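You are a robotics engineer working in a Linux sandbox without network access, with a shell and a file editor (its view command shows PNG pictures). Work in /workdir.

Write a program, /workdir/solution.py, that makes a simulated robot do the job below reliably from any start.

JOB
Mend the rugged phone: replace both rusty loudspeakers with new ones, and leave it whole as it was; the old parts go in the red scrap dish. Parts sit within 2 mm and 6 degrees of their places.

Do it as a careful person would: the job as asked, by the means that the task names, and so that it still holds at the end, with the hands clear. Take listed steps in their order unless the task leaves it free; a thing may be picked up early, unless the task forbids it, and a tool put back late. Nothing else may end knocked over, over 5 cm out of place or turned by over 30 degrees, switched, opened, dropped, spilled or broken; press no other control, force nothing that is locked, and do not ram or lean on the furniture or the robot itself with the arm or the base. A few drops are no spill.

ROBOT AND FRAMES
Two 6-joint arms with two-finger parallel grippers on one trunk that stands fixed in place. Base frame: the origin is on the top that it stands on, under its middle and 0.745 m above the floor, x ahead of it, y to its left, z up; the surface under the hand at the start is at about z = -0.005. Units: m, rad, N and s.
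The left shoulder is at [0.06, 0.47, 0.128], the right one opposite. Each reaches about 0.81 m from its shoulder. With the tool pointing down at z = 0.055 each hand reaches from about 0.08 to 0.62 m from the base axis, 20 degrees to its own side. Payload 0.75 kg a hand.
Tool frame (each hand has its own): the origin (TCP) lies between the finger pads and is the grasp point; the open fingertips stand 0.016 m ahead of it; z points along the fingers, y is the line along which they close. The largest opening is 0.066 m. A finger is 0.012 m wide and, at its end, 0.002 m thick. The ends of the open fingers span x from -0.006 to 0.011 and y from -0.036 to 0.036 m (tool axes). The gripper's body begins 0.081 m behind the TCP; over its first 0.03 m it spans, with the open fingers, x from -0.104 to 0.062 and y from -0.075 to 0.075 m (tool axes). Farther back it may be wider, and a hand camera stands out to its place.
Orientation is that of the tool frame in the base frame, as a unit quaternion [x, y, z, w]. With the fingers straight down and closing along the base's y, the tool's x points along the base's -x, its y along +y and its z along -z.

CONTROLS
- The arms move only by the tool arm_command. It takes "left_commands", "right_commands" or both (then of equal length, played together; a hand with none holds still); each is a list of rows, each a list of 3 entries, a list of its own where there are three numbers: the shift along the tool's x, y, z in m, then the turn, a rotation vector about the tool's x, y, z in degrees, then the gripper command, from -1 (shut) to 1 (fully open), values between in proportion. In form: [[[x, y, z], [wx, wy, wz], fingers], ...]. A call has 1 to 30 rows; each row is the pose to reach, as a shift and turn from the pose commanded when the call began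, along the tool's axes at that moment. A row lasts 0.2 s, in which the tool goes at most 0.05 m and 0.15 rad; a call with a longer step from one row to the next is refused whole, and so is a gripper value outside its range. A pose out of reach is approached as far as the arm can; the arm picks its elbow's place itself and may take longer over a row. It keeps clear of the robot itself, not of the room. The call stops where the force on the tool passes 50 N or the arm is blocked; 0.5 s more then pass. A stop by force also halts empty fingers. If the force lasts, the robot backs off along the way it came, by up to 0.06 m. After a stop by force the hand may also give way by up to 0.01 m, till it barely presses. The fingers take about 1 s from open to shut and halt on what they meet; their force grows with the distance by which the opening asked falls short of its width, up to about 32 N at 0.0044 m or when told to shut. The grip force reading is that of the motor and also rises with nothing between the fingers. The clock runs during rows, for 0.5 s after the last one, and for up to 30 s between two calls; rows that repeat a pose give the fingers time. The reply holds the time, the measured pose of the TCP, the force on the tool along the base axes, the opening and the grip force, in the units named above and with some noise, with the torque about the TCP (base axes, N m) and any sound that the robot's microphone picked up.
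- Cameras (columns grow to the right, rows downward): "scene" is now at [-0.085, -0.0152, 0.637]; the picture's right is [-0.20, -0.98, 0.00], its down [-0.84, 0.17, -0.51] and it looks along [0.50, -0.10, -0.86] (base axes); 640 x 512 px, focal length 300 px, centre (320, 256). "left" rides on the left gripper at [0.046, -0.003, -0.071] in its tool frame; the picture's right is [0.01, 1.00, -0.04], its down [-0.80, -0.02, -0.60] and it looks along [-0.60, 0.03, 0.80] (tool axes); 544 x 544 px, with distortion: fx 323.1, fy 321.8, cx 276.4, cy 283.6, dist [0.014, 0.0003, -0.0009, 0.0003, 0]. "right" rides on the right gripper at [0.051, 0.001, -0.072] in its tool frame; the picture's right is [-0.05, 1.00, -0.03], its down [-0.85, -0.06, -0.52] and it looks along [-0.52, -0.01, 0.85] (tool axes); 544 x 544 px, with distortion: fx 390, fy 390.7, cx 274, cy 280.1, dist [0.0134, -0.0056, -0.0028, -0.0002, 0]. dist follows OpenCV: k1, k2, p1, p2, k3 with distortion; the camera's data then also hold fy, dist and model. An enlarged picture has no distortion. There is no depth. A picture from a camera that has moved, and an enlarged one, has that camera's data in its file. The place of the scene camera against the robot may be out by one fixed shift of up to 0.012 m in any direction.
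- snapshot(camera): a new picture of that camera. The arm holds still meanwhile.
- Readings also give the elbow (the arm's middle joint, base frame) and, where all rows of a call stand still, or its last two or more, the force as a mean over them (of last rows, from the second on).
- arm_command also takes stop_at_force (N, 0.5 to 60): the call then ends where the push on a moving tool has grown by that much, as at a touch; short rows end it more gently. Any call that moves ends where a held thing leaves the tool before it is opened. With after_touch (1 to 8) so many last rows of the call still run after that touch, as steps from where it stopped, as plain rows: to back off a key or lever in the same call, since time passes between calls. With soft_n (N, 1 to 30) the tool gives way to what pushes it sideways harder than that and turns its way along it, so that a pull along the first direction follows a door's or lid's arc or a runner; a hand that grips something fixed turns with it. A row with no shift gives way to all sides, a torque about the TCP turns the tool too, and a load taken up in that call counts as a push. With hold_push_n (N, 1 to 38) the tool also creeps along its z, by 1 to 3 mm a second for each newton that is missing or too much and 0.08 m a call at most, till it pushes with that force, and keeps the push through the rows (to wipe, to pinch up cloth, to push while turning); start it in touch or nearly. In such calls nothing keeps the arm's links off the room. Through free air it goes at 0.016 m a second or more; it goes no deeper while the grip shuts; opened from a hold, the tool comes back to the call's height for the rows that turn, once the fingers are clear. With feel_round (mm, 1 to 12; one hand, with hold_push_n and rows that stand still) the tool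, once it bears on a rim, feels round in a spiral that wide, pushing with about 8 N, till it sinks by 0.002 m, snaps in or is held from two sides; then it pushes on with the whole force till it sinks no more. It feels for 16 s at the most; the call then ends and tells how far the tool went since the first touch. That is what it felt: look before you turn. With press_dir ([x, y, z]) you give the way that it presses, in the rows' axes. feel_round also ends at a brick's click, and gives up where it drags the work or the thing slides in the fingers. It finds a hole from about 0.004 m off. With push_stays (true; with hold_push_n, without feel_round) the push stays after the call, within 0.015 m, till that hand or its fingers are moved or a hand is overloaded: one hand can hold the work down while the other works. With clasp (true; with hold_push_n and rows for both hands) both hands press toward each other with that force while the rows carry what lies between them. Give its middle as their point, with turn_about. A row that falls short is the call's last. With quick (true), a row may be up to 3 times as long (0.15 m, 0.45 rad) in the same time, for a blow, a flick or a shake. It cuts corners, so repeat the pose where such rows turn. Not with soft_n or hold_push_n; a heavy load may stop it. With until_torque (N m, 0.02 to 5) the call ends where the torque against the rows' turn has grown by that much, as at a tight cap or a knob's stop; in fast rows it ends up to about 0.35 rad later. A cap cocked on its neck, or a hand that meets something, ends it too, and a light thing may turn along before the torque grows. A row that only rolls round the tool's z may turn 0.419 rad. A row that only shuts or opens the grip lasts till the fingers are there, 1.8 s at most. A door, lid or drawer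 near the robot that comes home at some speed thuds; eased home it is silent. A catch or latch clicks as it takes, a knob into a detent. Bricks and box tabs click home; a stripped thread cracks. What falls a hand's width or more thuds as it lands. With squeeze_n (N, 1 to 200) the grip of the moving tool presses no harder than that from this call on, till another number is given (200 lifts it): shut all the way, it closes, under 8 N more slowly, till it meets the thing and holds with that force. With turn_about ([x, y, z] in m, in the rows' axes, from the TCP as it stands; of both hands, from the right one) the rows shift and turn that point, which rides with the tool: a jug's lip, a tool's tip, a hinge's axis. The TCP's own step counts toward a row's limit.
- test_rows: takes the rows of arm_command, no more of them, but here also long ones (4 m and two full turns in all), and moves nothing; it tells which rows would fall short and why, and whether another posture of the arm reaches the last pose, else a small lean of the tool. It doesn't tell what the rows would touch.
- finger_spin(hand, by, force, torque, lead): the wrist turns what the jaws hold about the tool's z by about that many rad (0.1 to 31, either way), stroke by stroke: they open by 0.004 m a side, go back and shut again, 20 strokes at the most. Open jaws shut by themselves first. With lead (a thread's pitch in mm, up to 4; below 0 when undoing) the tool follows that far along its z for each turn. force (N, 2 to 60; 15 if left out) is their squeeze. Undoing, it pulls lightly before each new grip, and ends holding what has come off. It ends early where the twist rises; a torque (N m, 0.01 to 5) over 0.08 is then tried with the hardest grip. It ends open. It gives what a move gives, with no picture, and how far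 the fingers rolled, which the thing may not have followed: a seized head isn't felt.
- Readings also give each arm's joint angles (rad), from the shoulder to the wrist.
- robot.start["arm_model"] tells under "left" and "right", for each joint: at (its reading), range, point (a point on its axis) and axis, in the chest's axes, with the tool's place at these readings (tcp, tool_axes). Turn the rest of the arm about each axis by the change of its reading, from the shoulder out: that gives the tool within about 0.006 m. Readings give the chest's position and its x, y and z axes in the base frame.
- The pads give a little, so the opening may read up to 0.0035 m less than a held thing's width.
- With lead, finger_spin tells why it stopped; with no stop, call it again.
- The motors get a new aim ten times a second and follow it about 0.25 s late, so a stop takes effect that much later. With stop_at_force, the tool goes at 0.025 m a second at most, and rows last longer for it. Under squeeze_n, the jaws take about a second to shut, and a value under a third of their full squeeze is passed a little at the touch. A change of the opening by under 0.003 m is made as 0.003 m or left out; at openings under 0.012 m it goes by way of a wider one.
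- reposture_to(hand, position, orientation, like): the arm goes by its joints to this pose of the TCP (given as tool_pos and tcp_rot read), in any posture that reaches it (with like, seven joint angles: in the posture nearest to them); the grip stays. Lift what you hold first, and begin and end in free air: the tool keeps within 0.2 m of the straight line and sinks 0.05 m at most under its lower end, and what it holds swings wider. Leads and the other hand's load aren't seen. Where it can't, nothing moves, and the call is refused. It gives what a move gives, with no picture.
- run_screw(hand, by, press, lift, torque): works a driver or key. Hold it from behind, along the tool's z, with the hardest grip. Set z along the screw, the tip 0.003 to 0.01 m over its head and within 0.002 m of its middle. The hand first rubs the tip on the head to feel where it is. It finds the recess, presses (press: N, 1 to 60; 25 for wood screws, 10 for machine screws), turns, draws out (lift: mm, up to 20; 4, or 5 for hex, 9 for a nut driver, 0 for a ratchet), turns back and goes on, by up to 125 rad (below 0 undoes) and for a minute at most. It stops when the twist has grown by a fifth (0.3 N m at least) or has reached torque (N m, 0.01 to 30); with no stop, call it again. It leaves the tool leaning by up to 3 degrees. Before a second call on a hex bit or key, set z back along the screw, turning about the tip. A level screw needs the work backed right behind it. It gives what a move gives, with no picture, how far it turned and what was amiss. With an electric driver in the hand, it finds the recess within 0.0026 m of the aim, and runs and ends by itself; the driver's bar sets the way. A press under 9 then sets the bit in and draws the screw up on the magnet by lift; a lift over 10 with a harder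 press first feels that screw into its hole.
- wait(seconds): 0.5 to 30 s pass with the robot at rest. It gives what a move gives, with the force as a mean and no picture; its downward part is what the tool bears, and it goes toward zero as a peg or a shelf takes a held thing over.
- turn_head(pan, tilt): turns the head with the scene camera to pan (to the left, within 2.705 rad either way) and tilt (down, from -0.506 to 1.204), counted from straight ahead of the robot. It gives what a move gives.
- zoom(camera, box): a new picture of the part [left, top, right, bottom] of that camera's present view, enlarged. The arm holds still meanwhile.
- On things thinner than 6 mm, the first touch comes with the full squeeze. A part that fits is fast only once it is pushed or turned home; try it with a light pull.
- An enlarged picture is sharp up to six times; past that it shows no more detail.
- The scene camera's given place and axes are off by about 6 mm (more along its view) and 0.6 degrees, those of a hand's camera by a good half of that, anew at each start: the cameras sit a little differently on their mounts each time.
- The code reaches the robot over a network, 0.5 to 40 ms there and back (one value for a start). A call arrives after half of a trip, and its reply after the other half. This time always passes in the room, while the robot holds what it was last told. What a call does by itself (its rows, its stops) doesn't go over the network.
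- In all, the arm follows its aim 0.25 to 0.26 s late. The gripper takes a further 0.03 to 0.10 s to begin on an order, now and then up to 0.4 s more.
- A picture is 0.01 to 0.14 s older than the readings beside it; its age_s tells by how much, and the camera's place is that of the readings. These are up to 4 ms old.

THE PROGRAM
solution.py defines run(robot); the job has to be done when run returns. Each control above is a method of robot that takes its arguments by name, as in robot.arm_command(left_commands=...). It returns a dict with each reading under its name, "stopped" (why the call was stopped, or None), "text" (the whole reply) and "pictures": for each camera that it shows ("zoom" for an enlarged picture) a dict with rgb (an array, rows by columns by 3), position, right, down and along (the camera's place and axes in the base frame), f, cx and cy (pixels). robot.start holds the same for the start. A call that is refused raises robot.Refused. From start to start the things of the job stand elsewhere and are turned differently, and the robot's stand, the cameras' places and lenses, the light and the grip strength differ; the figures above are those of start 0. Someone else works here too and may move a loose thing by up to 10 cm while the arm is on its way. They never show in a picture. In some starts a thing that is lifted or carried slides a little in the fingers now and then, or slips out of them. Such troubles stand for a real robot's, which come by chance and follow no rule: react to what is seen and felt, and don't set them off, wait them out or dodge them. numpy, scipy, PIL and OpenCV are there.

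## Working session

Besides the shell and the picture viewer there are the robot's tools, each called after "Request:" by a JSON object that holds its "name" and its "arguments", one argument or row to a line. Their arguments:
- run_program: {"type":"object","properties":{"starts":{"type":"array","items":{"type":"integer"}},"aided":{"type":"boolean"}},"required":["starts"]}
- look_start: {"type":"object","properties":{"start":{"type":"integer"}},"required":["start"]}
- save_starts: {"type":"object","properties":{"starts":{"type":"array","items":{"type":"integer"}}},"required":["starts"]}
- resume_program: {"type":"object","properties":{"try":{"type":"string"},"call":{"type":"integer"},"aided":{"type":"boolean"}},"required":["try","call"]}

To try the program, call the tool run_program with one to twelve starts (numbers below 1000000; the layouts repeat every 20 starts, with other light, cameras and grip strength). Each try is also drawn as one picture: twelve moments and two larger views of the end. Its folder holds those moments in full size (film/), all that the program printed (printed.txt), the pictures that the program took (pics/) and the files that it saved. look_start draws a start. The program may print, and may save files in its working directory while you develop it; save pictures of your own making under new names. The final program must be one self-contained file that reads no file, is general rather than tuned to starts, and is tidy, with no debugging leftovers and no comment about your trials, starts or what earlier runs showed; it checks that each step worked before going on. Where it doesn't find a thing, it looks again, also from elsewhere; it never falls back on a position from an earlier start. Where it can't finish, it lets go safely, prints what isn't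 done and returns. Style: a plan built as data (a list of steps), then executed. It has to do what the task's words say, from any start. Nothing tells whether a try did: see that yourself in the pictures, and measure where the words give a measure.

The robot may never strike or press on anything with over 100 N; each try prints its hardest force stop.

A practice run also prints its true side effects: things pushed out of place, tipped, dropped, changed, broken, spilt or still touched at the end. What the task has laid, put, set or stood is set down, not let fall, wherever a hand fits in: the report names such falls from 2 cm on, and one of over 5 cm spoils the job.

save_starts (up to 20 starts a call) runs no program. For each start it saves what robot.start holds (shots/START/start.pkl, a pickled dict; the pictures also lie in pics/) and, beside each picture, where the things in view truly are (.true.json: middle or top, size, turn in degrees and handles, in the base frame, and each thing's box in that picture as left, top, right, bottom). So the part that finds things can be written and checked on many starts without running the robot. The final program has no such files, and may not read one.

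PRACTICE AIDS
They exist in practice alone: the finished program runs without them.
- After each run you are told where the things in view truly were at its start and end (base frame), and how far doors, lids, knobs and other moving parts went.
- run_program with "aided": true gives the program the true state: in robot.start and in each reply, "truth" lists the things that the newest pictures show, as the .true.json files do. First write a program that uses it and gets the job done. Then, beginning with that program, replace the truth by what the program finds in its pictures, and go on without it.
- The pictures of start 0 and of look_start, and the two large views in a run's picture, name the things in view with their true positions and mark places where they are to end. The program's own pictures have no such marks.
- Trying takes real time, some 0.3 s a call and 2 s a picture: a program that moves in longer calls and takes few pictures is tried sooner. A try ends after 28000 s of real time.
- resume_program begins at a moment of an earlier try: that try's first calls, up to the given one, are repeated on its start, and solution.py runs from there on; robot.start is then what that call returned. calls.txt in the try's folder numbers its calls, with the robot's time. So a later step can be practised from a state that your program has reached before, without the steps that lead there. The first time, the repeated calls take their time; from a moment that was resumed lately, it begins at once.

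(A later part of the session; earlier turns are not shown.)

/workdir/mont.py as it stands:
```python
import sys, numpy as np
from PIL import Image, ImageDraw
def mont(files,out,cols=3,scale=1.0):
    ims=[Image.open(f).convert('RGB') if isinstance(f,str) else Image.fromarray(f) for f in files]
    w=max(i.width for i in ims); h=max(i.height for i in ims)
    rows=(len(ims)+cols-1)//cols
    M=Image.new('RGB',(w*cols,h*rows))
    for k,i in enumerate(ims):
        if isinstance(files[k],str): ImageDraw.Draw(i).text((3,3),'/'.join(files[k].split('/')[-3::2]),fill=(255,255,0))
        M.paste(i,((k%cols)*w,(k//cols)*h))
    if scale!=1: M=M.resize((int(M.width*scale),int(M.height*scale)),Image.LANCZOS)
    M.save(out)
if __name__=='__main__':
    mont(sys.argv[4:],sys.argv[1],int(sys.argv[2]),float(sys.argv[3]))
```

Request:
{"name": "run_program", "arguments": {
  "starts": [14,15,17,18,19,23],
  "aided": true
}}

```text
start 14: the program ran to its end; ended at 495 s after 532 calls; force stops 0; side effects: none; picture: runs/037_start14/film.png
truly, at the start (base frame, m): clamped rugged phone middle [0.348, 0.007, 0.014], turned -89.0 degrees; new loudspeaker middle [0.346, -0.113, 0.009], turned -86.0 degrees; new loudspeaker middle [0.276, -0.124, 0.009], turned -77.0 degrees; phone back cover middle [0.348, 0.007, 0.029], turned -89.0 degrees; red scrap dish top [0.297, -0.222, 0.002], turned 37.0 degrees; phone job board middle [0.297, 0.014, -0.002], turned -81.0 degrees; red scrap dish middle [0.297, -0.222, 0.006], turned 37.0 degrees; rugged phone leaflet middle [0.551, 0.027, 0.117], turned -87.0 degrees
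truly, at the end (base frame, m): clamped rugged phone middle [0.348, 0.006, 0.014], turned -89.0 degrees; phone back cover middle [0.348, 0.006, 0.029], turned -89.0 degrees; rusty loudspeaker middle [0.285, -0.231, 0.006], turned -144.0 degrees; rusty loudspeaker middle [0.314, -0.212, 0.006], turned 36.0 degrees; red scrap dish top [0.297, -0.222, 0.002], turned 37.0 degrees; lead box middle [0.218, -0.671, 0.001], turned -5.0 degrees; red scrap dish middle [0.297, -0.222, 0.006], turned 37.0 degrees; wrapped phone middle [0.389, -0.706, 0.0], turned -11.0 degrees; teal mailer left inner wall middle [0.189, -0.772, -0.007], turned to 0.0 degrees (shut 90.0, open 0.0); teal mailer left wall top middle [0.191, -0.803, -0.007], turned to 0.0 degrees (shut 90.0, open 0.0); teal mailer left back ear middle [0.276, -0.836, -0.007], turned to 0.0 degrees (shut 90.0, open 0.0); teal mailer left outer wall middle [0.193, -0.834, -0.007], turned to -0.0 degrees (shut 90.0, open 0.0); teal mailer left lid wing middle [0.364, -0.839, -0.007], turned to 0.0 degrees (shut 90.0, open 0.0); teal mailer left front ear middle [0.11, -0.847, -0.007], turned to -0.0 degrees (shut 90.0, open 0.0)
truly, parts that move: teal mailer left inner wall turns from 90 (shut) to 0 (open) degrees: 0 at the start, 0 to 0 on the way, 0 at the end; teal mailer left back ear turns from 90 (shut) to 0 (open) degrees: 0 at the start, 0 to 0 on the way, 0 at the end; teal mailer left outer wall turns from 90 (shut) to 0 (open) degrees: -0 at the start, -0 to -0 on the way, -0 at the end; teal mailer left lid wing turns from 90 (shut) to 0 (open) degrees: 0 at the start, 0 to 0 on the way, 0 at the end; teal mailer left front ear turns from 90 (shut) to 0 (open) degrees: -0 at the start, -0 to -0 on the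 way, -0 at the end; teal mailer left wall top turns from 90 (shut) to 0 (open) degrees: 0 at the start, 0 to 0 on the way, 0 at the end
Setback: the cover does not sit right.
Setback: the cover does not sit right.
The phone is mended.

start 15: the program ran to its end; ended at 458 s after 483 calls; force stops 0; side effects: none; picture: runs/037_start15/film.png
truly, at the start (base frame, m): clamped rugged phone middle [0.238, 0.164, 0.014], turned -106.0 degrees; new loudspeaker middle [0.28, -0.091, 0.01], turned 91.0 degrees; new loudspeaker middle [0.205, -0.099, 0.01], turned 100.0 degrees; phone back cover middle [0.238, 0.164, 0.029], turned -106.0 degrees; red scrap dish top [0.2, -0.204, 0.003], turned 47.0 degrees; phone job board middle [0.234, 0.045, 0.0], turned -84.0 degrees; rugged phone leaflet middle [0.483, 0.113, 0.116], turned -84.0 degrees; red scrap dish middle [0.2, -0.204, 0.007], turned 47.0 degrees
truly, at the end (base frame, m): clamped rugged phone middle [0.237, 0.165, 0.014], turned -106.0 degrees; phone back cover middle [0.237, 0.165, 0.029], turned -106.0 degrees; rusty loudspeaker middle [0.213, -0.214, 0.007], turned -43.0 degrees; rusty loudspeaker middle [0.186, -0.192, 0.007], turned 137.0 degrees; red scrap dish top [0.2, -0.204, 0.003], turned 47.0 degrees; lead box middle [0.139, -0.652, 0.016], turned 8.0 degrees; wrapped phone middle [0.304, -0.689, 0.002], turned 4.0 degrees; red scrap dish middle [0.2, -0.204, 0.007], turned 47.0 degrees; teal mailer left inner wall middle [0.14, -0.74, -0.006], turned to 0.0 degrees (shut 90.0, open 0.0); teal mailer left lid wing middle [0.318, -0.799, -0.006], turned to 0.0 degrees (shut 90.0, open 0.0); rugged phone leaflet middle [0.483, 0.113, 0.116], turned -84.0 degrees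; phone job board middle [0.234, 0.045, 0.0], turned -84.0 degrees
truly, parts that move: teal mailer left inner wall turns from 90 (shut) to 0 (open) degrees: 0 at the start, 0 to 0 on the way, 0 at the end; teal mailer left lid wing turns from 90 (shut) to 0 (open) degrees: 0 at the start, 0 to 0 on the way, 0 at the end; teal mailer left back ear turns from 90 (shut) to 0 (open) degrees: 0 at the start, 0 to 0 on the way, 0 at the end; teal mailer left outer wall turns from 90 (shut) to 0 (open) degrees: -0 at the start, -0 to -0 on the way, -0 at the end
The phone is mended.

start 17: the program ran to its end; ended at 389 s after 415 calls; force stops 0; side effects: none; picture: runs/037_start17/film.png
truly, at the start (base frame, m): clamped rugged phone middle [0.284, 0.069, 0.018], turned -75.0 degrees; new loudspeaker middle [0.273, -0.14, 0.013], turned 83.0 degrees; new loudspeaker middle [0.197, -0.138, 0.013], turned 92.0 degrees; phone back cover middle [0.284, 0.069, 0.032], turned -75.0 degrees; red scrap dish top [0.123, -0.111, 0.006], turned 88.0 degrees; phone job board middle [0.245, 0.004, 0.003], turned -92.0 degrees; rugged phone leaflet middle [0.497, -0.081, 0.118], turned -94.0 degrees; red scrap dish middle [0.123, -0.111, 0.009], turned 88.0 degrees
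truly, at the end (base frame, m): clamped rugged phone middle [0.284, 0.068, 0.018], turned -75.0 degrees; phone back cover middle [0.284, 0.068, 0.032], turned -75.0 degrees; rusty loudspeaker middle [0.12, -0.131, 0.01], turned -92.0 degrees; rusty loudspeaker middle [0.124, -0.104, 0.01], turned 88.0 degrees; red scrap dish top [0.123, -0.111, 0.006], turned 88.0 degrees; red scrap dish middle [0.123, -0.111, 0.009], turned 88.0 degrees
truly, parts that move: teal mailer left inner wall turns from 90 (shut) to 0 (open) degrees: 0 at the start, 0 to 0 on the way, 0 at the end; teal mailer left back ear turns from 90 (shut) to 0 (open) degrees: 0 at the start, 0 to 0 on the way, 0 at the end
The phone is mended.

start 18: the program ran to its end; ended at 468 s after 493 calls; force stops 0; side effects: none; picture: runs/037_start18/film.png
truly, at the start (base frame, m): clamped rugged phone middle [0.294, 0.124, 0.021], turned -99.0 degrees; new loudspeaker middle [0.295, -0.105, 0.016], turned -99.0 degrees; new loudspeaker middle [0.218, -0.1, 0.016], turned -90.0 degrees; phone back cover middle [0.294, 0.124, 0.037], turned -99.0 degrees; red scrap dish top [0.3, -0.212, 0.009], turned 176.0 degrees; red scrap dish middle [0.3, -0.212, 0.013], turned 176.0 degrees; phone job board middle [0.273, 0.042, 0.005], turned -94.0 degrees; rugged phone leaflet middle [0.544, 0.138, 0.121], turned -99.0 degrees
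truly, at the end (base frame, m): clamped rugged phone middle [0.294, 0.124, 0.021], turned -99.0 degrees; phone back cover middle [0.294, 0.124, 0.037], turned -99.0 degrees; rusty loudspeaker middle [0.284, -0.211, 0.013], turned -4.0 degrees; rusty loudspeaker middle [0.317, -0.213, 0.013], turned -4.0 degrees; red scrap dish top [0.3, -0.213, 0.009], turned 176.0 degrees; wrapped phone middle [0.228, -0.648, 0.007], turned -18.0 degrees; red scrap dish middle [0.3, -0.213, 0.013], turned 176.0 degrees; lead box middle [0.063, -0.642, 0.009], turned -4.0 degrees; teal mailer left inner wall middle [0.052, -0.697, -0.001], turned to 0.0 degrees (shut 90.0, open 0.0); teal mailer left lid wing middle [0.213, -0.792, -0.001], turned to 0.0 degrees (shut 90.0, open 0.0); rugged phone leaflet middle [0.544, 0.138, 0.121], turned -99.0 degrees; phone job board middle [0.273, 0.042, 0.005], turned -94.0 degrees
truly, parts that move: teal mailer left inner wall turns from 90 (shut) to 0 (open) degrees: 0 at the start, 0 to 0 on the way, 0 at the end; teal mailer left back ear turns from 90 (shut) to 0 (open) degrees: 0 at the start, 0 to 0 on the way, 0 at the end; teal mailer left lid wing turns from 90 (shut) to 0 (open) degrees: 0 at the start, 0 to 0 on the way, 0 at the end; teal mailer left outer wall turns from 90 (shut) to 0 (open) degrees: -0 at the start, -0 to -0 on the way, -0 at the end
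Setback: the rusty loudspeaker is not where it was.
The phone is mended.

start 19: the program ran to its end; ended at 528 s after 551 calls; force stops 0; side effects: none; picture: runs/037_start19/film.png
truly, at the start (base frame, m): clamped rugged phone middle [0.346, 0.094, 0.013], turned -93.0 degrees; new loudspeaker middle [0.377, -0.065, 0.008], turned -81.0 degrees; new loudspeaker middle [0.307, -0.077, 0.008], turned 104.0 degrees; phone back cover middle [0.346, 0.094, 0.027], turned -93.0 degrees; red scrap dish top [0.413, -0.147, 0.002], turned -160.0 degrees; rugged phone leaflet middle [0.559, 0.157, 0.117], turned -79.0 degrees; red scrap dish middle [0.413, -0.147, 0.005], turned -160.0 degrees; phone job board middle [0.324, 0.062, -0.002], turned -80.0 degrees
truly, at the end (base frame, m): clamped rugged phone middle [0.346, 0.094, 0.013], turned -93.0 degrees; phone back cover middle [0.346, 0.094, 0.027], turned -93.0 degrees; rusty loudspeaker middle [0.395, -0.15, 0.005], turned -159.0 degrees; rusty loudspeaker middle [0.424, -0.14, 0.005], turned 21.0 degrees; red scrap dish top [0.413, -0.147, 0.002], turned -160.0 degrees; lead box middle [0.303, -0.64, 0.014], turned 5.0 degrees; wrapped phone middle [0.428, -0.661, 0.001], turned 43.0 degrees; teal mailer left inner wall middle [0.288, -0.725, -0.007], turned to 0.0 degrees (shut 90.0, open 0.0); teal mailer left wall top middle [0.293, -0.755, -0.007], turned to 0.0 degrees (shut 90.0, open 0.0); teal mailer left outer wall middle [0.299, -0.786, -0.007], turned to -0.0 degrees (shut 90.0, open 0.0); teal mailer left back ear middle [0.382, -0.779, -0.007], turned to 0.0 degrees (shut 90.0, open 0.0); teal mailer left front ear middle [0.217, -0.806, -0.007], turned to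 -0.0 degrees (shut 90.0, open 0.0); red scrap dish middle [0.413, -0.147, 0.005], turned -160.0 degrees; rugged phone leaflet middle [0.559, 0.157, 0.117], turned -79.0 degrees; phone job board middle [0.324, 0.061, -0.002], turned -80.0 degrees
truly, parts that move: teal mailer left inner wall turns from 90 (shut) to 0 (open) degrees: 0 at the start, 0 to 0 on the way, 0 at the end; teal mailer left wall top turns from 90 (shut) to 0 (open) degrees: 0 at the start, 0 to 0 on the way, 0 at the end; teal mailer left outer wall turns from 90 (shut) to 0 (open) degrees: -0 at the start, -0 to -0 on the way, -0 at the end; teal mailer left back ear turns from 90 (shut) to 0 (open) degrees: 0 at the start, 0 to 0 on the way, 0 at the end; teal mailer left front ear turns from 90 (shut) to 0 (open) degrees: -0 at the start, -0 to -0 on the way, -0 at the end; teal mailer left lid wing turns from 90 (shut) to 0 (open) degrees: 0 at the start, 0 to 0 on the way, 0 at the end
Setback: the cover does not come off.
Setback: the rusty loudspeaker is not where it was.
Setback: the phone is not where it was.
The phone is mended.

start 23: the program ran to its end; ended at 611 s after 685 calls; force stops 0; side effects: none; picture: runs/037_start23/film.png
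truly, at the start (base frame, m): clamped rugged phone middle [0.259, 0.112, 0.018], turned -71.0 degrees; new loudspeaker middle [0.288, -0.026, 0.013], turned -81.0 degrees; new loudspeaker middle [0.221, -0.043, 0.013], turned -72.0 degrees; phone back cover middle [0.259, 0.112, 0.032], turned -71.0 degrees; red scrap dish top [0.269, -0.135, 0.007], turned -124.0 degrees; red scrap dish middle [0.269, -0.135, 0.011], turned -124.0 degrees; rugged phone leaflet middle [0.492, 0.094, 0.121], turned -82.0 degrees; phone job board middle [0.228, 0.093, 0.003], turned -76.0 degrees
truly, at the end (base frame, m): clamped rugged phone middle [0.26, 0.113, 0.018], turned -71.0 degrees; phone back cover middle [0.26, 0.113, 0.032], turned -71.0 degrees; rusty loudspeaker middle [0.257, -0.122, 0.011], turned -34.0 degrees; rusty loudspeaker middle [0.288, -0.144, 0.011], turned -35.0 degrees; red scrap dish top [0.27, -0.134, 0.007], turned -124.0 degrees; lead box middle [0.211, -0.607, 0.041], turned -75.0 degrees; wrapped phone middle [0.32, -0.647, 0.006], turned 55.0 degrees; teal mailer left inner wall middle [0.179, -0.696, -0.002], turned to 0.0 degrees (shut 90.0, open 0.0); teal mailer left back ear middle [0.271, -0.753, -0.002], turned to 0.0 degrees (shut 90.0, open 0.0); teal mailer left lid wing middle [0.358, -0.749, -0.002], turned to 0.0 degrees (shut 90.0, open 0.0); red scrap dish middle [0.27, -0.134, 0.011], turned -124.0 degrees; phone job board middle [0.229, 0.094, 0.003], turned -76.0 degrees; teal mailer lid middle [0.371, -0.853, -0.002], turned to -0.0 degrees (shut 90.0, open 0.0); rugged phone leaflet middle [0.492, 0.094, 0.121], turned -82.0 degrees
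truly, parts that move: teal mailer left inner wall turns from 90 (shut) to 0 (open) degrees: 0 at the start, 0 to 0 on the way, 0 at the end; teal mailer left wall top turns from 90 (shut) to 0 (open) degrees: 0 at the start, 0 to 0 on the way, 0 at the end; teal mailer left back ear turns from 90 (shut) to 0 (open) degrees: 0 at the start, 0 to 0 on the way, 0 at the end; teal mailer left outer wall turns from 90 (shut) to 0 (open) degrees: -0 at the start, -0 to -0 on the way, -0 at the end; teal mailer left lid wing turns from 90 (shut) to 0 (open) degrees: 0 at the start, 0 to 0 on the way, 0 at the end; teal mailer left front ear turns from 90 (shut) to 0 (open) degrees: -0 at the start, -0 to -0 on the way, -0 at the end; teal mailer back wall turns from 90 (shut) to 0 (open) degrees: -0 at the start, -0 to -0 on the way, -0 at the end; teal mailer lid turns from 90 (shut) to 0 (open) degrees: -0 at the start, -0 to -0 on the way, -0 at the end
Setback: stopped in row 7 (left hand): the held thing left the tool; the commanded pose is now the measured one.
Setback: the hand does not come to rest at the new loudspeaker.
Setback: the hand does not come to rest at the new loudspeaker.
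The phone is mended.
```

```bash
cd /workdir; W=220 ./tr 37 14 close_phone | head -90
```

```text
298 == close_phone
300 m96 scene COVER 1.0 [2.3 -0.5 2.9 0 0.1 0 ]
302 m97 scene PHONE 0.95 [-0.2 -10.8 15.4 0.4 -0.1 0 ]
302 - pick_up right cover 180 0
305 m98 right COVER 1.0 [-4.4 -5.8 -5.6 -0.5 -0.3 -2.7]
307 m99 right COVER 1.0 [1.9 -1.4 0.1 0.2 -0.3 0.1]
309 settle 1 [-0.6 -0.6 0.1] [0.1 0 0.2]
310 m100 right COVER 1.0 [0.1 -0.6 0 0 0.1 0.1]
311 settle 0 [-0.1 -0.6 0.8] [0.3 0.1 -0.1]
312 m101 right COVER 1.0 [0.1 -0.1 -0.2 0 0 0.1]
313 grasp w 0.0568 of 57.8 hold [-0.4 -0.6 -0.9 0.4 0.1 0 ] head 180 lean 0 q [0.6 -0.2 2.6 0 0.8 1.3]
315 m102 right COVER 1.0 [0.4 0.6 0.6 0.2 -0.2 0.1]
320 m103 right COVER 1.0 [0.1 0 0.1 0 -0.1 0 ]
320 m104 right PHONE 0.98 [1.9 3.2 6.2 0.9 -0.6 -2.8]
320 - insert right 
322 m105 right COVER 1.0 [0.1 0 0.1 0.1 0 0 ]
322 m106 right PHONE 0.98 [-4.8 -0.8 -0.2 0 -0.5 -0.3]
324 m107 right COVER 1.0 [0 -0.1 0.1 -0.1 0 0 ]
324 m108 right PHONE 0.97 [1.7 -0.4 -0.2 0 0.1 0.1]
334 settle 9 [0.2 0 -0.9] [ 0 0.2 0 ]
335 m109 right COVER 1.0 [-0.2 0 -0.2 0 0.1 0 ]
335 m110 right PHONE 0.99 [-0.3 -0.1 0.1 0 0.1 0.1]
339 lower 44.1/3 43.6/4 43.6/3 43.4/11
340 m111 right COVER 1.0 [-0.1 0 0.2 0 0.3 0 ]
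340 m112 right PHONE 0.97 [0 -0.4 0.5 0 0.2 -0.1]
340 seat_error [-0.9 0.3 0.8 0 0.1 0 ]
342 slide 43.5/1 43.6/2
343 m113 right COVER 1.0 [0.1 0 0.1 0 0.1 0 ]
343 m114 right PHONE 0.99 [-0.1 0.5 0 0 0.1 0 ]
343 seat_error [0.1 0 0.9 -0.1 -0.1 0 ]
345 - press_home right cover 40
348 settle 1 [0.3 0 -1.9] [0 -0.1 0 ]
349 m115 right COVER 1.0 [-0.6 -4.4 -0.4 -1. 0.1 0.2]
350 settle 1 [1.7 -0.3 -0.9] [0.1 0.1 0.1]
351 m116 right COVER 1.0 [0.3 0 0 -0.1 0 0 ]
358 lower 55.0/0 52.3/1 52.4/2 51.5/3 51.3/6 51.1/9
369 press 51.1/9 51.1/12 51.1/15 51.0/17 50.9/19 50.9/22 50.9/25 50.9/28 50.9/31 50.9/36 51.0/41
372 SETBACK the cover does not sit right
374 == close_phone
377 m117 scene COVER 1.0 [3.8 -7.5 18.5 0 -0.1 2.5]
379 m118 scene PHONE 0.96 [2.8 -13.4 19.5 0.6 -0.1 2.9]
379 - pick_up left cover 0 0
382 m119 left COVER 1.0 [-4. -11.4 -3.9 -2.3 -0.1 2.7]
384 m120 left COVER 1.0 [-2.2 2.5 -1.2 -0.1 0.1 0.4]
385 settle 0 [0.1 -0.4 1.1] [0.2 0.1 0.1]
386 m121 left COVER 1.0 [-0.6 1.4 0.5 0.1 0 0.1]
388 settle 1 [-0.1 0.1 -0.3] [-0.1 0.2 0.1]
389 m122 left COVER 1.0 [-0.9 1.9 0 0.1 0.1 0.3]
394 settle 5 [-0.3 0.6 -0.2] [-0.4 0.5 -0.1]
395 m123 left COVER 1.0 [-0.1 -0.3 0.1 -0.1 0 0 ]
396 grasp w 0.0568 of 57.8 hold [0.5 0.1 0.2 -0.5 0.5 0 ] head 0 lean 0 q [ 0.9 0.6 1.3 0.1 1.2 -0.6]
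398 m124 left COVER 1.0 [-0.2 -0.1 -0.1 0 0.1 -0.2]
402 m125 left COVER 1.0 [0 0 0 -0.2 0 0 ]
402 m126 left PHONE 0.98 [-6.2 -9.5 -4.3 0.2 0.2 3.6]
402 - insert left 
404 m127 left COVER 0.99 [0 0 0 0.1 0 0 ]
404 m128 left PHONE 0.98 [1.9 1.2 2.2 0 0 0 ]
406 m129 left COVER 1.0 [0 0 0 -0.1 0 0 ]
406 m130 left PHONE 0.79 [-1.4 -0.3 0.1 -0.6 0 -0.2]
416 settle 9 [-0.4 0.2 0.6] [0.4 0 0.3]
417 m131 left COVER 1.0 [0.1 0.2 0 0.2 0 0.2]
417 m132 left PHONE 0.99 [-0.1 0.9 0.8 0.1 0 0.3]
421 settle 4 [0.1 -0.4 -0.4] [ 0.1 -0.1 0.3]
422 m133 left COVER 1.0 [0 0 0 0 0 0.]
422 m134 left PHONE 0.95 [-0.2 -0.2 -0.1 0 -0.1 -0.1]
425 lower 48.9/4 48.6/8 48.6/9
426 m135 left COVER 1.0 [0 0 0.1 0 0 0 ]
426 m136 left PHONE 0.94 [1.1 0.5 0.5 0.1 0 0.1]
426 seat_error [-0.7 -0.3 1.2 0 -0.3 -0.4]
428 - press_home left cover 40
431 settle 1 [-1.2 -1. -1.3] [-0.2 0.1 0.4]
432 m137 left COVER 1.0 [0.5 -1.5 -1.8 0.2 0.2 -0.5]
436 lower 60.3/1 60.0/3 59.8/6
443 !! ['heard: snap'] 
443 press 59.9/10 59.8/14 59.7/17 59.6/20 59.5/22 58.9/24 58.6/28
445 !! ['heard: pop'] 
446 SETBACK the cover does not sit right
448 == close_phone
452 m138 scene COVER 1.0 [6.2 -3.5 9. 0.1 -0.1 -2.8]
454 m139 scene PHONE 0.96 [4.4 -4.5 9.5 0.5 -0.1 -3.6]
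454 - pick_up left cover 0 0
456 m140 left COVER 1.0 [-3.2 -11.1 3.1 0.1 -0.3 2.7]
458 m141 left COVER 1.0 [-2.5 2. -1.9 0 0.2 0.4]
461 settle 2 [0.1 0.2 0.2] [-0.2 -0.1 -0.1]
462 m142 left COVER 1.0 [-1. 1.6 0.1 -0.2 0 0.2]
470 settle 7 [0 -0.5 -0.3] [-0.3 0 0 ]
471 m143 left COVER 1.0 [-0.8 1.8 0.5 0.4 0 0.2]
473 settle 2 [-0.2 0.6 -0.8] [-0.1 0.4 0 ]
474 m144 left COVER 1.0 [0.1 -0.3 0 -0.1 0 0 ]
475 grasp w 0.0568 of 57.8 hold [0.8 0.2 0.7 -0.2 0.4 0 ] head 0 lean 0 q [ 0.9 0.6 1.3 0.1 1.2 -0.6]
```

```bash
cd /workdir && W=260 ./tr 37 19 | grep -B14 -A3 SETBACK | head -80; echo; W=200 ./tr 37 18 | grep -B8 -A3 SETBACK
```

```text
28 m17 left COVER 1.0 [-0.9 0.4 -0.1 0.2 0.2 0 ]
33 settle 4 [0.1 0.4 -0.1] [ 0.4 -0.2 -0.4]
34 m18 left COVER 1.0 [-1.1 0.7 0 0.1 0 0.3]
35 grasp w 0.0531 of 54.4 hold [-0.5 -0.7 0.4 0.6 -0.2 -0.3] head 0 lean 30 q [0.8 0.3 1.8 0.7 0.7 -1.3]
39 pull False 51.1/-3 51.1/-5 51.3/-6 51.1/0
39 - pin right 180
41 m19 right COVER 0.94 [-12.6 -1.1 9.9 -1.7 2.6 -3.7]
44 settle 2 [0.2 -0.8 -1.1] [0.2 0.1 0.1]
45 m20 right COVER 0.96 [2.2 -1. -1.1 -0.7 -0.1 -0.3]
46 settle 1 [0.2 -0.5 -1.3] [ 0.7 0.4 -0.2]
47 m21 right COVER 0.97 [0.2 0.1 -0.2 0.1 0 0 ]
51 lower 53.0/2 52.8/5 52.6/6
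56 press 52.5/12 52.4/12 52.3/15 52.3/18 52.1/20
73 pull False 51.0/-2 51.1/-7 51.1/-6 51.2/-10 51.2/-9 51.2/-11 51.3/-11 51.3/-12 51.4/-11 51.4/-13 51.5/-16 51.5/-15 51.6/-15 51.6/-17 52.0/-19 52.1/-20 51.1/-0
73 SETBACK the cover does not come off
79 == open_phone
85 m22 scene COVER 1.0 [10.8 3.8 -9.3 0.5 -0.8 3.9]
85 resize 0.9385
--
226 settle 0 [0.1 0.1 0.5] [-0.1 0.1 0.3]
227 m55 left RUSTY 0.99 [-0.4 0.1 -0.1 0 0 0 ]
228 grasp w 0.027 of 28.0 hold [-0.5 0 -0.5 -0.1 0.1 0.4] head 0 lean 8 q [0.8 0.3 1.8 0.2 0.9 -0.9]
230 m56 left RUSTY 0.98 [0.1 0.1 0.4 -0.1 0.3 -0.2]
230 - lay_down left 
242 lower 36.5/3 34.4/2 32.8/2 32.0/2 29.0/2 27.3/3 25.6/3 25.0/5 25.0/7
245 == scrap 2
250 m57 scene PHONE 0.96 [0.8 -3.4 4.9 0.8 -0.7 0 ]
251 m58 scene DISH 1.0 [0.2 0 -0.3 -1.8 1.9 0.1]
252 m59 scene RUSTY 1.0 [4.5 6.7 7.6 -0.7 -0.6 -1.8]
253 m60 scene RUSTY 0.99 [-5.7 4.4 8.3 -0.9 -0.7 0 ]
253 - pick_up right rusty loudspeaker 180 0
257 m61 right RUSTY 1.0 [-12.9 -15.2 -7. -0.4 -1.5 -3.2]
260 m62 right RUSTY 0.0 [0 0 0 0 0 -0.]
260 SETBACK the rusty loudspeaker is not where it was
262 == scrap 2
266 m63 scene PHONE 0.96 [0.7 -3.2 4.4 0.8 -0.7 0 ]
267 m64 scene DISH 0.96 [0.1 0 -0.1 -1.8 1.9 0 ]
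--
409 settle 2 [-0.7 0 0.3] [0.2 -0.2 0.1]
410 m114 left NEW 1.0 [0.8 -1.6 0.4 0 -0.2 0.3]
412 settle 1 [0.5 0.2 0.3] [0.2 0 -0.1]
413 m115 left NEW 1.0 [0.3 -0.2 0.2 0 -0.1 -0.1]
414 grasp w 0.027 of 28.0 hold [-0.3 0.3 0.1 0.2 -0.1 -0.1] head 180 lean 24 q [1.1 0.7 1.3 0.2 0.7 -0.3]
416 m116 left NEW 1.0 [0.1 -0.4 -0.1 -0.2 0 0 ]
419 m117 left NEW 1.0 [0.1 0 0 0 0 0 ]
419 m118 left PHONE 0.77 [-26.1 -9.1 -3.9 1. -0.1 2.8]
419 - insert left 
421 m119 left NEW 0.97 [0 0 0 -0.1 0.2 0.1]
421 m120 left PHONE 0.66 [-2.1 0.6 0 0.2 0.2 0.2]
431 settle 9 [0.5 -1.3 1.5] [0 -0.3 0 ]
432 m121 left NEW 0.98 [0 0 0 0.1 -0.3 0 ]
432 m122 left PHONE 0.59 [1.6 0.7 -0.5 -0.2 -0.1 0 ]
432 SETBACK the phone is not where it was
434 == fit_speaker 2
438 m123 scene PHONE 0.94 [29.2 3.4 1. 0.7 -0.9 -3.1]
439 m124 scene NEW 1.0 [2.2 -6. 8.5 0 -0.6 0 ]

148 == scrap 2
153 m44 scene PHONE 0.99 [3.6 -7.1 11.8 0.5 0.1 0 ]
154 m45 scene DISH 0.96 [-0.2 0.1 0.3 -1.3 5.2 0 ]
155 m46 scene RUSTY 1.0 [-7. 10.7 10.3 -1.1 0.3 2.3]
156 m47 scene RUSTY 0.96 [-8.2 3.3 11.5 0.9 -1.3 0.2]
156 - pick_up right rusty loudspeaker 180 0
160 m48 right RUSTY 1.0 [1.9 -18.3 -7.5 1.6 0.5 2.9]
163 m49 right RUSTY 0.0 [0 0 0 0 0 0.]
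163 SETBACK the rusty loudspeaker is not where it was
165 == scrap 2
169 m50 scene PHONE 0.99 [3.6 -7.2 11.9 0.5 0.1 0 ]
170 m51 scene DISH 0.98 [0 0 0 -1.2 5.1 0.1]
```

```bash
cd /workdir && W=220 ./tr 37 14 '^475' | head -60; cat dev/env2.py
```

```text
475 grasp w 0.0568 of 57.8 hold [0.8 0.2 0.7 -0.2 0.4 0 ] head 0 lean 0 q [ 0.9 0.6 1.3 0.1 1.2 -0.6]
477 m145 left COVER 1.0 [0.3 0.1 0 0 0 -0.2]
481 m146 left COVER 1.0 [0.1 0 -0.1 -0.1 -0.1 0 ]
481 m147 left PHONE 0.84 [-5.7 -9.7 -5.9 -0.4 -0.1 3.2]
481 - insert left 
483 m148 left COVER 1.0 [-0.1 0 0 0.1 0.1 0 ]
483 m149 left PHONE 1.0 [0.2 1.3 4.7 0.1 0 0.3]
485 m150 left COVER 1.0 [0 0 0 0 0 -0.]
485 m151 left PHONE 0.94 [1.9 0.4 0.8 0 -0.3 0.2]
493 settle 7 [0 0.3 -0.6] [-0.1 0.1 0.1]
494 m152 left COVER 1.0 [0 0 0 0 0.1 0 ]
494 m153 left PHONE 0.95 [-2.3 0.8 -0.3 0.1 0 0 ]
496 settle 2 [0.2 -0.1 -0.7] [-0.1 0.6 -0.2]
497 m154 left COVER 1.0 [0 0 0 0 0 0.]
497 m155 left PHONE 0.93 [0 -0.1 0 0.1 0.1 0 ]
502 lower 50.3/3 48.2/2 48.1/3 48.0/5 47.9/10
503 m156 left COVER 1.0 [0 0 0.1 0.1 0 0 ]
503 m157 left PHONE 0.94 [0.2 0.9 -0.1 0 0.1 0.2]
503 seat_error [0.8 0.1 0.5 0.3 0.2 -0.2]
505 - press_home left cover 40
509 settle 2 [0.3 0.1 1.5] [-0.3 -0.2 0 ]
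510 m158 left COVER 1.0 [1. -1.9 -1.2 -0.3 0.1 -0.7]
511 settle 1 [-1.2 1.2 1.5] [0.2 -0.2 -0.4]
512 m159 left COVER 1.0 [-0.4 -0.2 0 0 0 0 ]
519 lower 65.5/2 63.8/2 62.2/3 60.1/3 59.8/10 59.8/12
525 !! ['heard: snap'] 
525 press 59.8/9 59.7/14 59.6/17 59.7/21 59.3/25 58.3/24
528 == close_phone
532 m160 scene COVER 1.0 [6.5 -3.4 7.3 0.1 0 -3.2]
import sys,glob,json,pickle,os,time; sys.path[:0]=['/workdir']
for f in sorted(glob.glob('/workdir/src/[a-y]_*.py')): exec(compile(open(f).read(),f,'exec'))
from mont import mont
np.set_printoptions(precision=2,suppress=True,linewidth=200)
def load(run,start='*'): return pickle.load(open(glob.glob(f'/workdir/runs/{run:03d}_start{start}')[0]+'/log.pkl','rb'))
def pic(L,i):
    p=list(L[i][2]['pictures'].values())[0]
    return p if 'rgb' in p else {**p,'rgb':cv2.imdecode(p['jpg'],1)[...,::-1].copy()}
def meas(run,start='*'): return pickle.load(open(glob.glob(f'/workdir/runs/{run:03d}_start{start}')[0]+'/meas.pkl','rb'))
def mview(L,m):
    v=view(L,m['idx']); v.pose=m['cam']; v.clear=np.unpackbits(m['clear']).reshape(v.clear.shape); t=mthing(m['shape']); t.scale=m['scale']; return v,t
def view(L,i):
    v=View(pic(L,i)); v.rgb=pic(L,i)['rgb']; return v
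if os.path.exists('/workdir/tmp/a.png'): os.remove('/workdir/tmp/a.png')
def lastr(L,i):
    while 'left_tool_pos' not in L[i][2]: i-=1
    return L[i][2]
def truths(r,name): return [pose(turn(UP*np.radians(t['yaw'])),t['centre'][:2]+t['foot_top_z'][:1]) for t in r['truth'] if t['name']==name and 'centre' in t]
def overlay(v,T,E,k=2,crop=None,col=(0,255,0)):
    im=cv2.resize((255*(v.rgb/255.)**.7).astype(np.uint8),None,fx=k,fy=k,interpolation=cv2.INTER_CUBIC)
    uv,n,off,c=v.trace(T,E,2); sh=v.shows(uv)
    for p,o,cc in zip((uv[sh]+.5)*k-.5,off[sh],c[sh]):
        cv2.circle(im,(int(p[0]*8),int(p[1]*8)),10,col if abs(o)<1 and cc>4 else (255,0,255),-1,cv2.LINE_AA,3)
    if crop:
        c=np.clip(((uv[sh].min(0)+uv[sh].max(0))/2*k).astype(int)-crop//2,0,None) if sh.any() else (0,0); im=im[c[1]:c[1]+crop,c[0]:c[0]+crop]
    return np.ascontiguousarray(im)
OPEN_PHONE=PHONE
def mthing(n):
    k=int(n[-1]) if n[-1].isdigit() else 0; n=n.rstrip('0123')
    t=Thing('x',globals()[n],*{'NEW':toppled(BLACK,DARK),'RUSTY':toppled((130,72,40),BROWN)}.get(n,[])); t.shape=t.shapes[k]; return t
```

```bash
cd /workdir && for r in 036_start{6,7,10,12,13,16} 037_start{14,15,17,18,19,23} 035_start{8,9,11} 034_start{1,3,4,5}; do echo "== $r"; sed -n '/close_phone/,$p' runs/$r/trace.txt | grep -E "seat_error|press |heard|pick_up" | sed 's/  */ /g' | cut -c1-200; done
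```

```text
== 036_start6
521 - pick_up left cover 0 0
563 seat_error [ 0.3 0.4 0.9 0.1 -0.3 -0.2]
581 !! ['heard: snap'] 
581 press 56.4/12 56.4/12 56.2/16 55.0/17
== 036_start7
421 - pick_up left cover 0 0
464 seat_error [-0.8 0.3 0.8 -0. -0.5 -0.2]
480 !! ['heard: snap'] 
480 press 55.5/12
== 036_start10
358 - pick_up left cover 0 0
381 - pick_up left cover 0 0
427 seat_error [ 0.6 0.4 0.7 0.1 0.1 -0.2]
442 !! ['heard: snap'] 
442 press 
== 036_start12
374 - pick_up left cover 0 0
410 seat_error [ 0.3 0.2 0.8 0.3 -0.3 -0.1]
411 !! ['heard: snap'] 
424 press 
== 036_start13
352 - pick_up left cover 0 0
382 seat_error [ 0.1 0.2 0.8 0.2 -0.3 0. ]
397 !! ['heard: snap'] 
397 press 51.1/11 51.1/15 50.7/16 50.2/18
== 036_start16
470 - pick_up left cover 0 0
485 - pick_up left cover 0 0
514 seat_error [ 0.7 0.1 0.8 0.2 -0.4 -0.1]
527 !! ['heard: snap'] 
527 press 58.0/12
== 037_start14
302 - pick_up right cover 180 0
340 seat_error [-0.9 0.3 0.8 -0. 0.1 0. ]
343 seat_error [ 0.1 -0. 0.9 -0.1 -0.1 -0. ]
369 press 51.1/9 51.1/12 51.1/15 51.0/17 50.9/19 50.9/22 50.9/25 50.9/28 50.9/31 50.9/36 51.0/41
379 - pick_up left cover 0 0
426 seat_error [-0.7 -0.3 1.2 0. -0.3 -0.4]
443 !! ['heard: snap'] 
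443 press 59.9/10 59.8/14 59.7/17 59.6/20 59.5/22 58.9/24 58.6/28
445 !! ['heard: pop'] 
454 - pick_up left cover 0 0
503 seat_error [ 0.8 0.1 0.5 0.3 0.2 -0.2]
525 !! ['heard: snap'] 
525 press 59.8/9 59.7/14 59.6/17 59.7/21 59.3/25 58.3/24
== 037_start15
409 - pick_up left cover 0 0
456 seat_error [-0.3 0.2 0.7 0.3 -0.4 -0.1]
476 !! ['heard: snap'] 
476 press 53.3/10 53.2/13 53.1/16 53.0/21 52.9/22 51.8/23
== 037_start17
358 - pick_up left cover 0 0
389 seat_error [ 0.7 -0.3 0.7 0.1 -0.3 -0. ]
408 !! ['heard: snap'] 
408 press 56.6/12 56.6/14 55.4/15
== 037_start18
423 - pick_up left cover 0 0
471 seat_error [ 0.8 0.4 0.7 0.1 -0. -0.1]
485 !! ['heard: snap'] 
486 press 
== 037_start19
487 - pick_up left cover 0 0
522 seat_error [ 0.9 0.3 0.8 -0. -0. -0.2]
544 !! ['heard: snap'] 
544 press 52.3/11 52.2/12 52.0/17 51.9/20 51.8/22 50.7/24
== 037_start23
624 - pick_up left cover 0 0
656 seat_error [ 0.7 -0.2 0.8 0.1 -0.2 -0.4]
678 !! ['heard: snap'] 
678 press 57.4/12 57.4/12 57.3/16 57.2/19 57.2/24 57.1/26 55.9/28
== 035_start8
383 - pick_up left cover 0 0
425 seat_error [-0.1 0.1 1.1 -0.1 -0.4 -0.3]
445 !! ['heard: snap'] 
445 press 60.6/11 60.6/13 60.5/18 60.4/20 60.4/23 60.3/25 59.4/28
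449 seat_error [ 1.6 -0. -0.2 -0.2 -0.1 -0.2]
== 035_start9
375 - pick_up right cover 180 24
406 seat_error [-0.9 0.3 1.2 0.1 0.1 -0.1]
409 seat_error [ 0.2 0. 1.2 -0.1 -0. -0.3]
428 !! ['heard: snap'] 
428 press 57.2/10 56.7/12 55.9/16
== 035_start11
448 - pick_up left cover 0 8
486 seat_error [ 1.1 0.2 0.9 0. -0.1 0.2]
488 seat_error [ 0.3 0.3 1. -0.1 -0.2 0.3]
501 !! ['heard: snap'] 
501 press 59.6/9 58.5/10
505 seat_error [38.4 -0.7 -0.2 1. 0. 0. ]
== 034_start1
460 - pick_up right cover 180 8
515 seat_error [-0.3 0.4 2.2 1.2 0.3 -0.6]
517 seat_error [ 0.7 0.3 2. 0.9 0.4 -0.8]
522 seat_error [-0. -0. 1.9 0.9 0.3 -0.8]
524 seat_error [ 0.3 0.6 1.7 0.6 0.6 -1.1]
544 seat_error [-0.4 0.2 1.1 -0. -0.1 -0. ]
564 !! ['heard: snap'] 
568 press 62.9/11 62.8/12 62.8/16 62.7/21 62.6/23 62.5/26 61.6/27 61.6/31 61.5/33 61.5/35 61.5/38
572 seat_error [ 0.3 0.1 0. -0.2 0.1 -0. ]
== 034_start3
357 - pick_up right cover 180 16
388 !! ['heard: snap'] 
390 seat_error [-0.5 -0.1 -0.3 -0. -0.2 0. ]
412 press 55.1/13 55.1/13 55.1/15 55.1/21 55.1/24 55.1/23 55.1/27 55.1/29 55.1/34 55.3/40
416 seat_error [-0.3 -0. -0.2 0.1 -0. -0.1]
== 034_start4
354 - pick_up left cover 0 0
383 !! ['heard: snap'] 
385 seat_error [ 0.2 -0.1 -0.1 0.1 -0.1 -0.2]
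404 press 61.0/13 61.0/14 61.0/16 61.0/18 61.0/22 61.0/28 61.0/30 61.0/33 61.0/40
408 seat_error [ 0.1 -0.1 -0.3 0.2 -0.2 -0.3]
== 034_start5
414 - pick_up right cover 180 8
446 seat_error [-0.2 0. 1.7 -0.1 0.5 0. ]
448 seat_error [ 0.8 -0.4 1.8 -0. 0.3 0.2]
450 seat_error [-0.2 -0.2 1.9 -0. 0.6 0.3]
452 seat_error [ 0.6 -0.1 1.8 -0.1 0.3 0.5]
466 seat_error [-0.3 -0.3 1.9 -0.4 0.2 -0.1]
468 seat_error [ 0.5 0.1 2. -0.4 0.5 0.1]
470 seat_error [-0.2 -0.4 1.8 -0.2 0.5 0.1]
472 seat_error [-0.1 -0. 1.9 -0.4 0.6 0.2]
485 seat_error [-0.3 -0.3 1.7 0.2 0.4 0. ]
487 seat_error [-0. 0. 1.6 -0. 0.4 0.3]
489 seat_error [ 0.1 -0.4 1.7 0.1 0.5 0.3]
492 seat_error [ 0.3 0.1 1.8 -0.1 0.7 0.4]
506 seat_error [-0.1 -0. 1.7 0.2 0.6 0.1]
508 seat_error [ 0.7 -0.3 1.7 0.2 0.4 0.1]
510 seat_error [-0.1 -0. 1.6 0.1 0.5 0.2]
512 seat_error [ 0.7 -0.4 1.7 0.1 0.4 0.3]
540 seat_error [-0.3 -0.3 1.7 0.1 0.4 -0. ]
542 seat_error [ 0.3 0.1 1.7 0.1 0.3 -0.1]
544 seat_error [-0.2 -0.3 1.6 0.1 0.4 -0.2]
547 seat_error [ 0.4 0.2 1.8 -0.1 0.5 -0.1]
563 seat_error [-0.2 -0.1 1.7 0. 0.5 -0.1]
565 seat_error [ 0. 0.1 1.7 0. 0.5 -0. ]
567 seat_error [ 0.3 -0.7 1.8 0.2 0.4 -0.1]
569 seat_error [-0.1 0.1 1.7 -0. 0.6 -0.3]
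589 seat_error [-0.1 -0. 1.8 -0. 0.7 -0. ]
591 seat_error [ 0.7 -0.1 1.7 -0.1 0.5 0.2]
593 seat_error [-0.2 -0.2 1.8 -0.1 0.5 0.1]
595 seat_error [ 0.1 0. 1.9 -0.1 0.6 0.4]
614 seat_error [-0.2 -0. 1.6 0. 0.4 0. ]
616 seat_error [ 0.8 -0.2 1.9 0.1 0.7 0. ]
618 seat_error [-0.1 -0. 1.8 0.1 0.7 0. ]
620 seat_error [ 0.9 -0.2 2. 0.2 0.7 0.4]
663 seat_error [-0.2 -0.3 1.8 0.1 0.5 0.1]
665 seat_error [ 0.6 -0. 2. -0.1 0.5 0.2]
667 seat_error [-0.2 -0.4 2.3 -0.2 0.8 0.3]
669 seat_error [ 0.6 -0. 2.3 -0.5 0.8 0.4]
682 seat_error [-0.3 -0.1 1.6 -0.1 0.4 -0.1]
684 seat_error [ 0.5 0.1 1.8 -0. 0.4 0.1]
686 seat_error [-0.1 -0.5 2.1 0. 0.7 0.2]
688 seat_error [0. 0.1 1.8 0.1 0.7 0.1]
701 seat_error [-0.2 -0.3 1.6 0.1 0.4 0. ]
703 seat_error [ 0.7 -0.1 2.1 -0.1 0.4 0.1]
705 seat_error [-0.2 -0.3 2.2 -0.1 0.8 0.1]
707 seat_error [ 0.5 0. 2. -0.3 0.3 0.2]
717 seat_error [-0.2 -0.1 1.5 -0.1 0.3 0. ]
743 !! ['heard: snap'] 
746 press 56.4/1 56.4/2 56.6/3 56.4/10 56.3/15 56.3/15 56.3/18 56.3/21 55.3/29 55.3/33 55.4/27 55.5/30
750 seat_error [-0.2 -0.1 -0.1 0.2 -0.1 -0.1]
```

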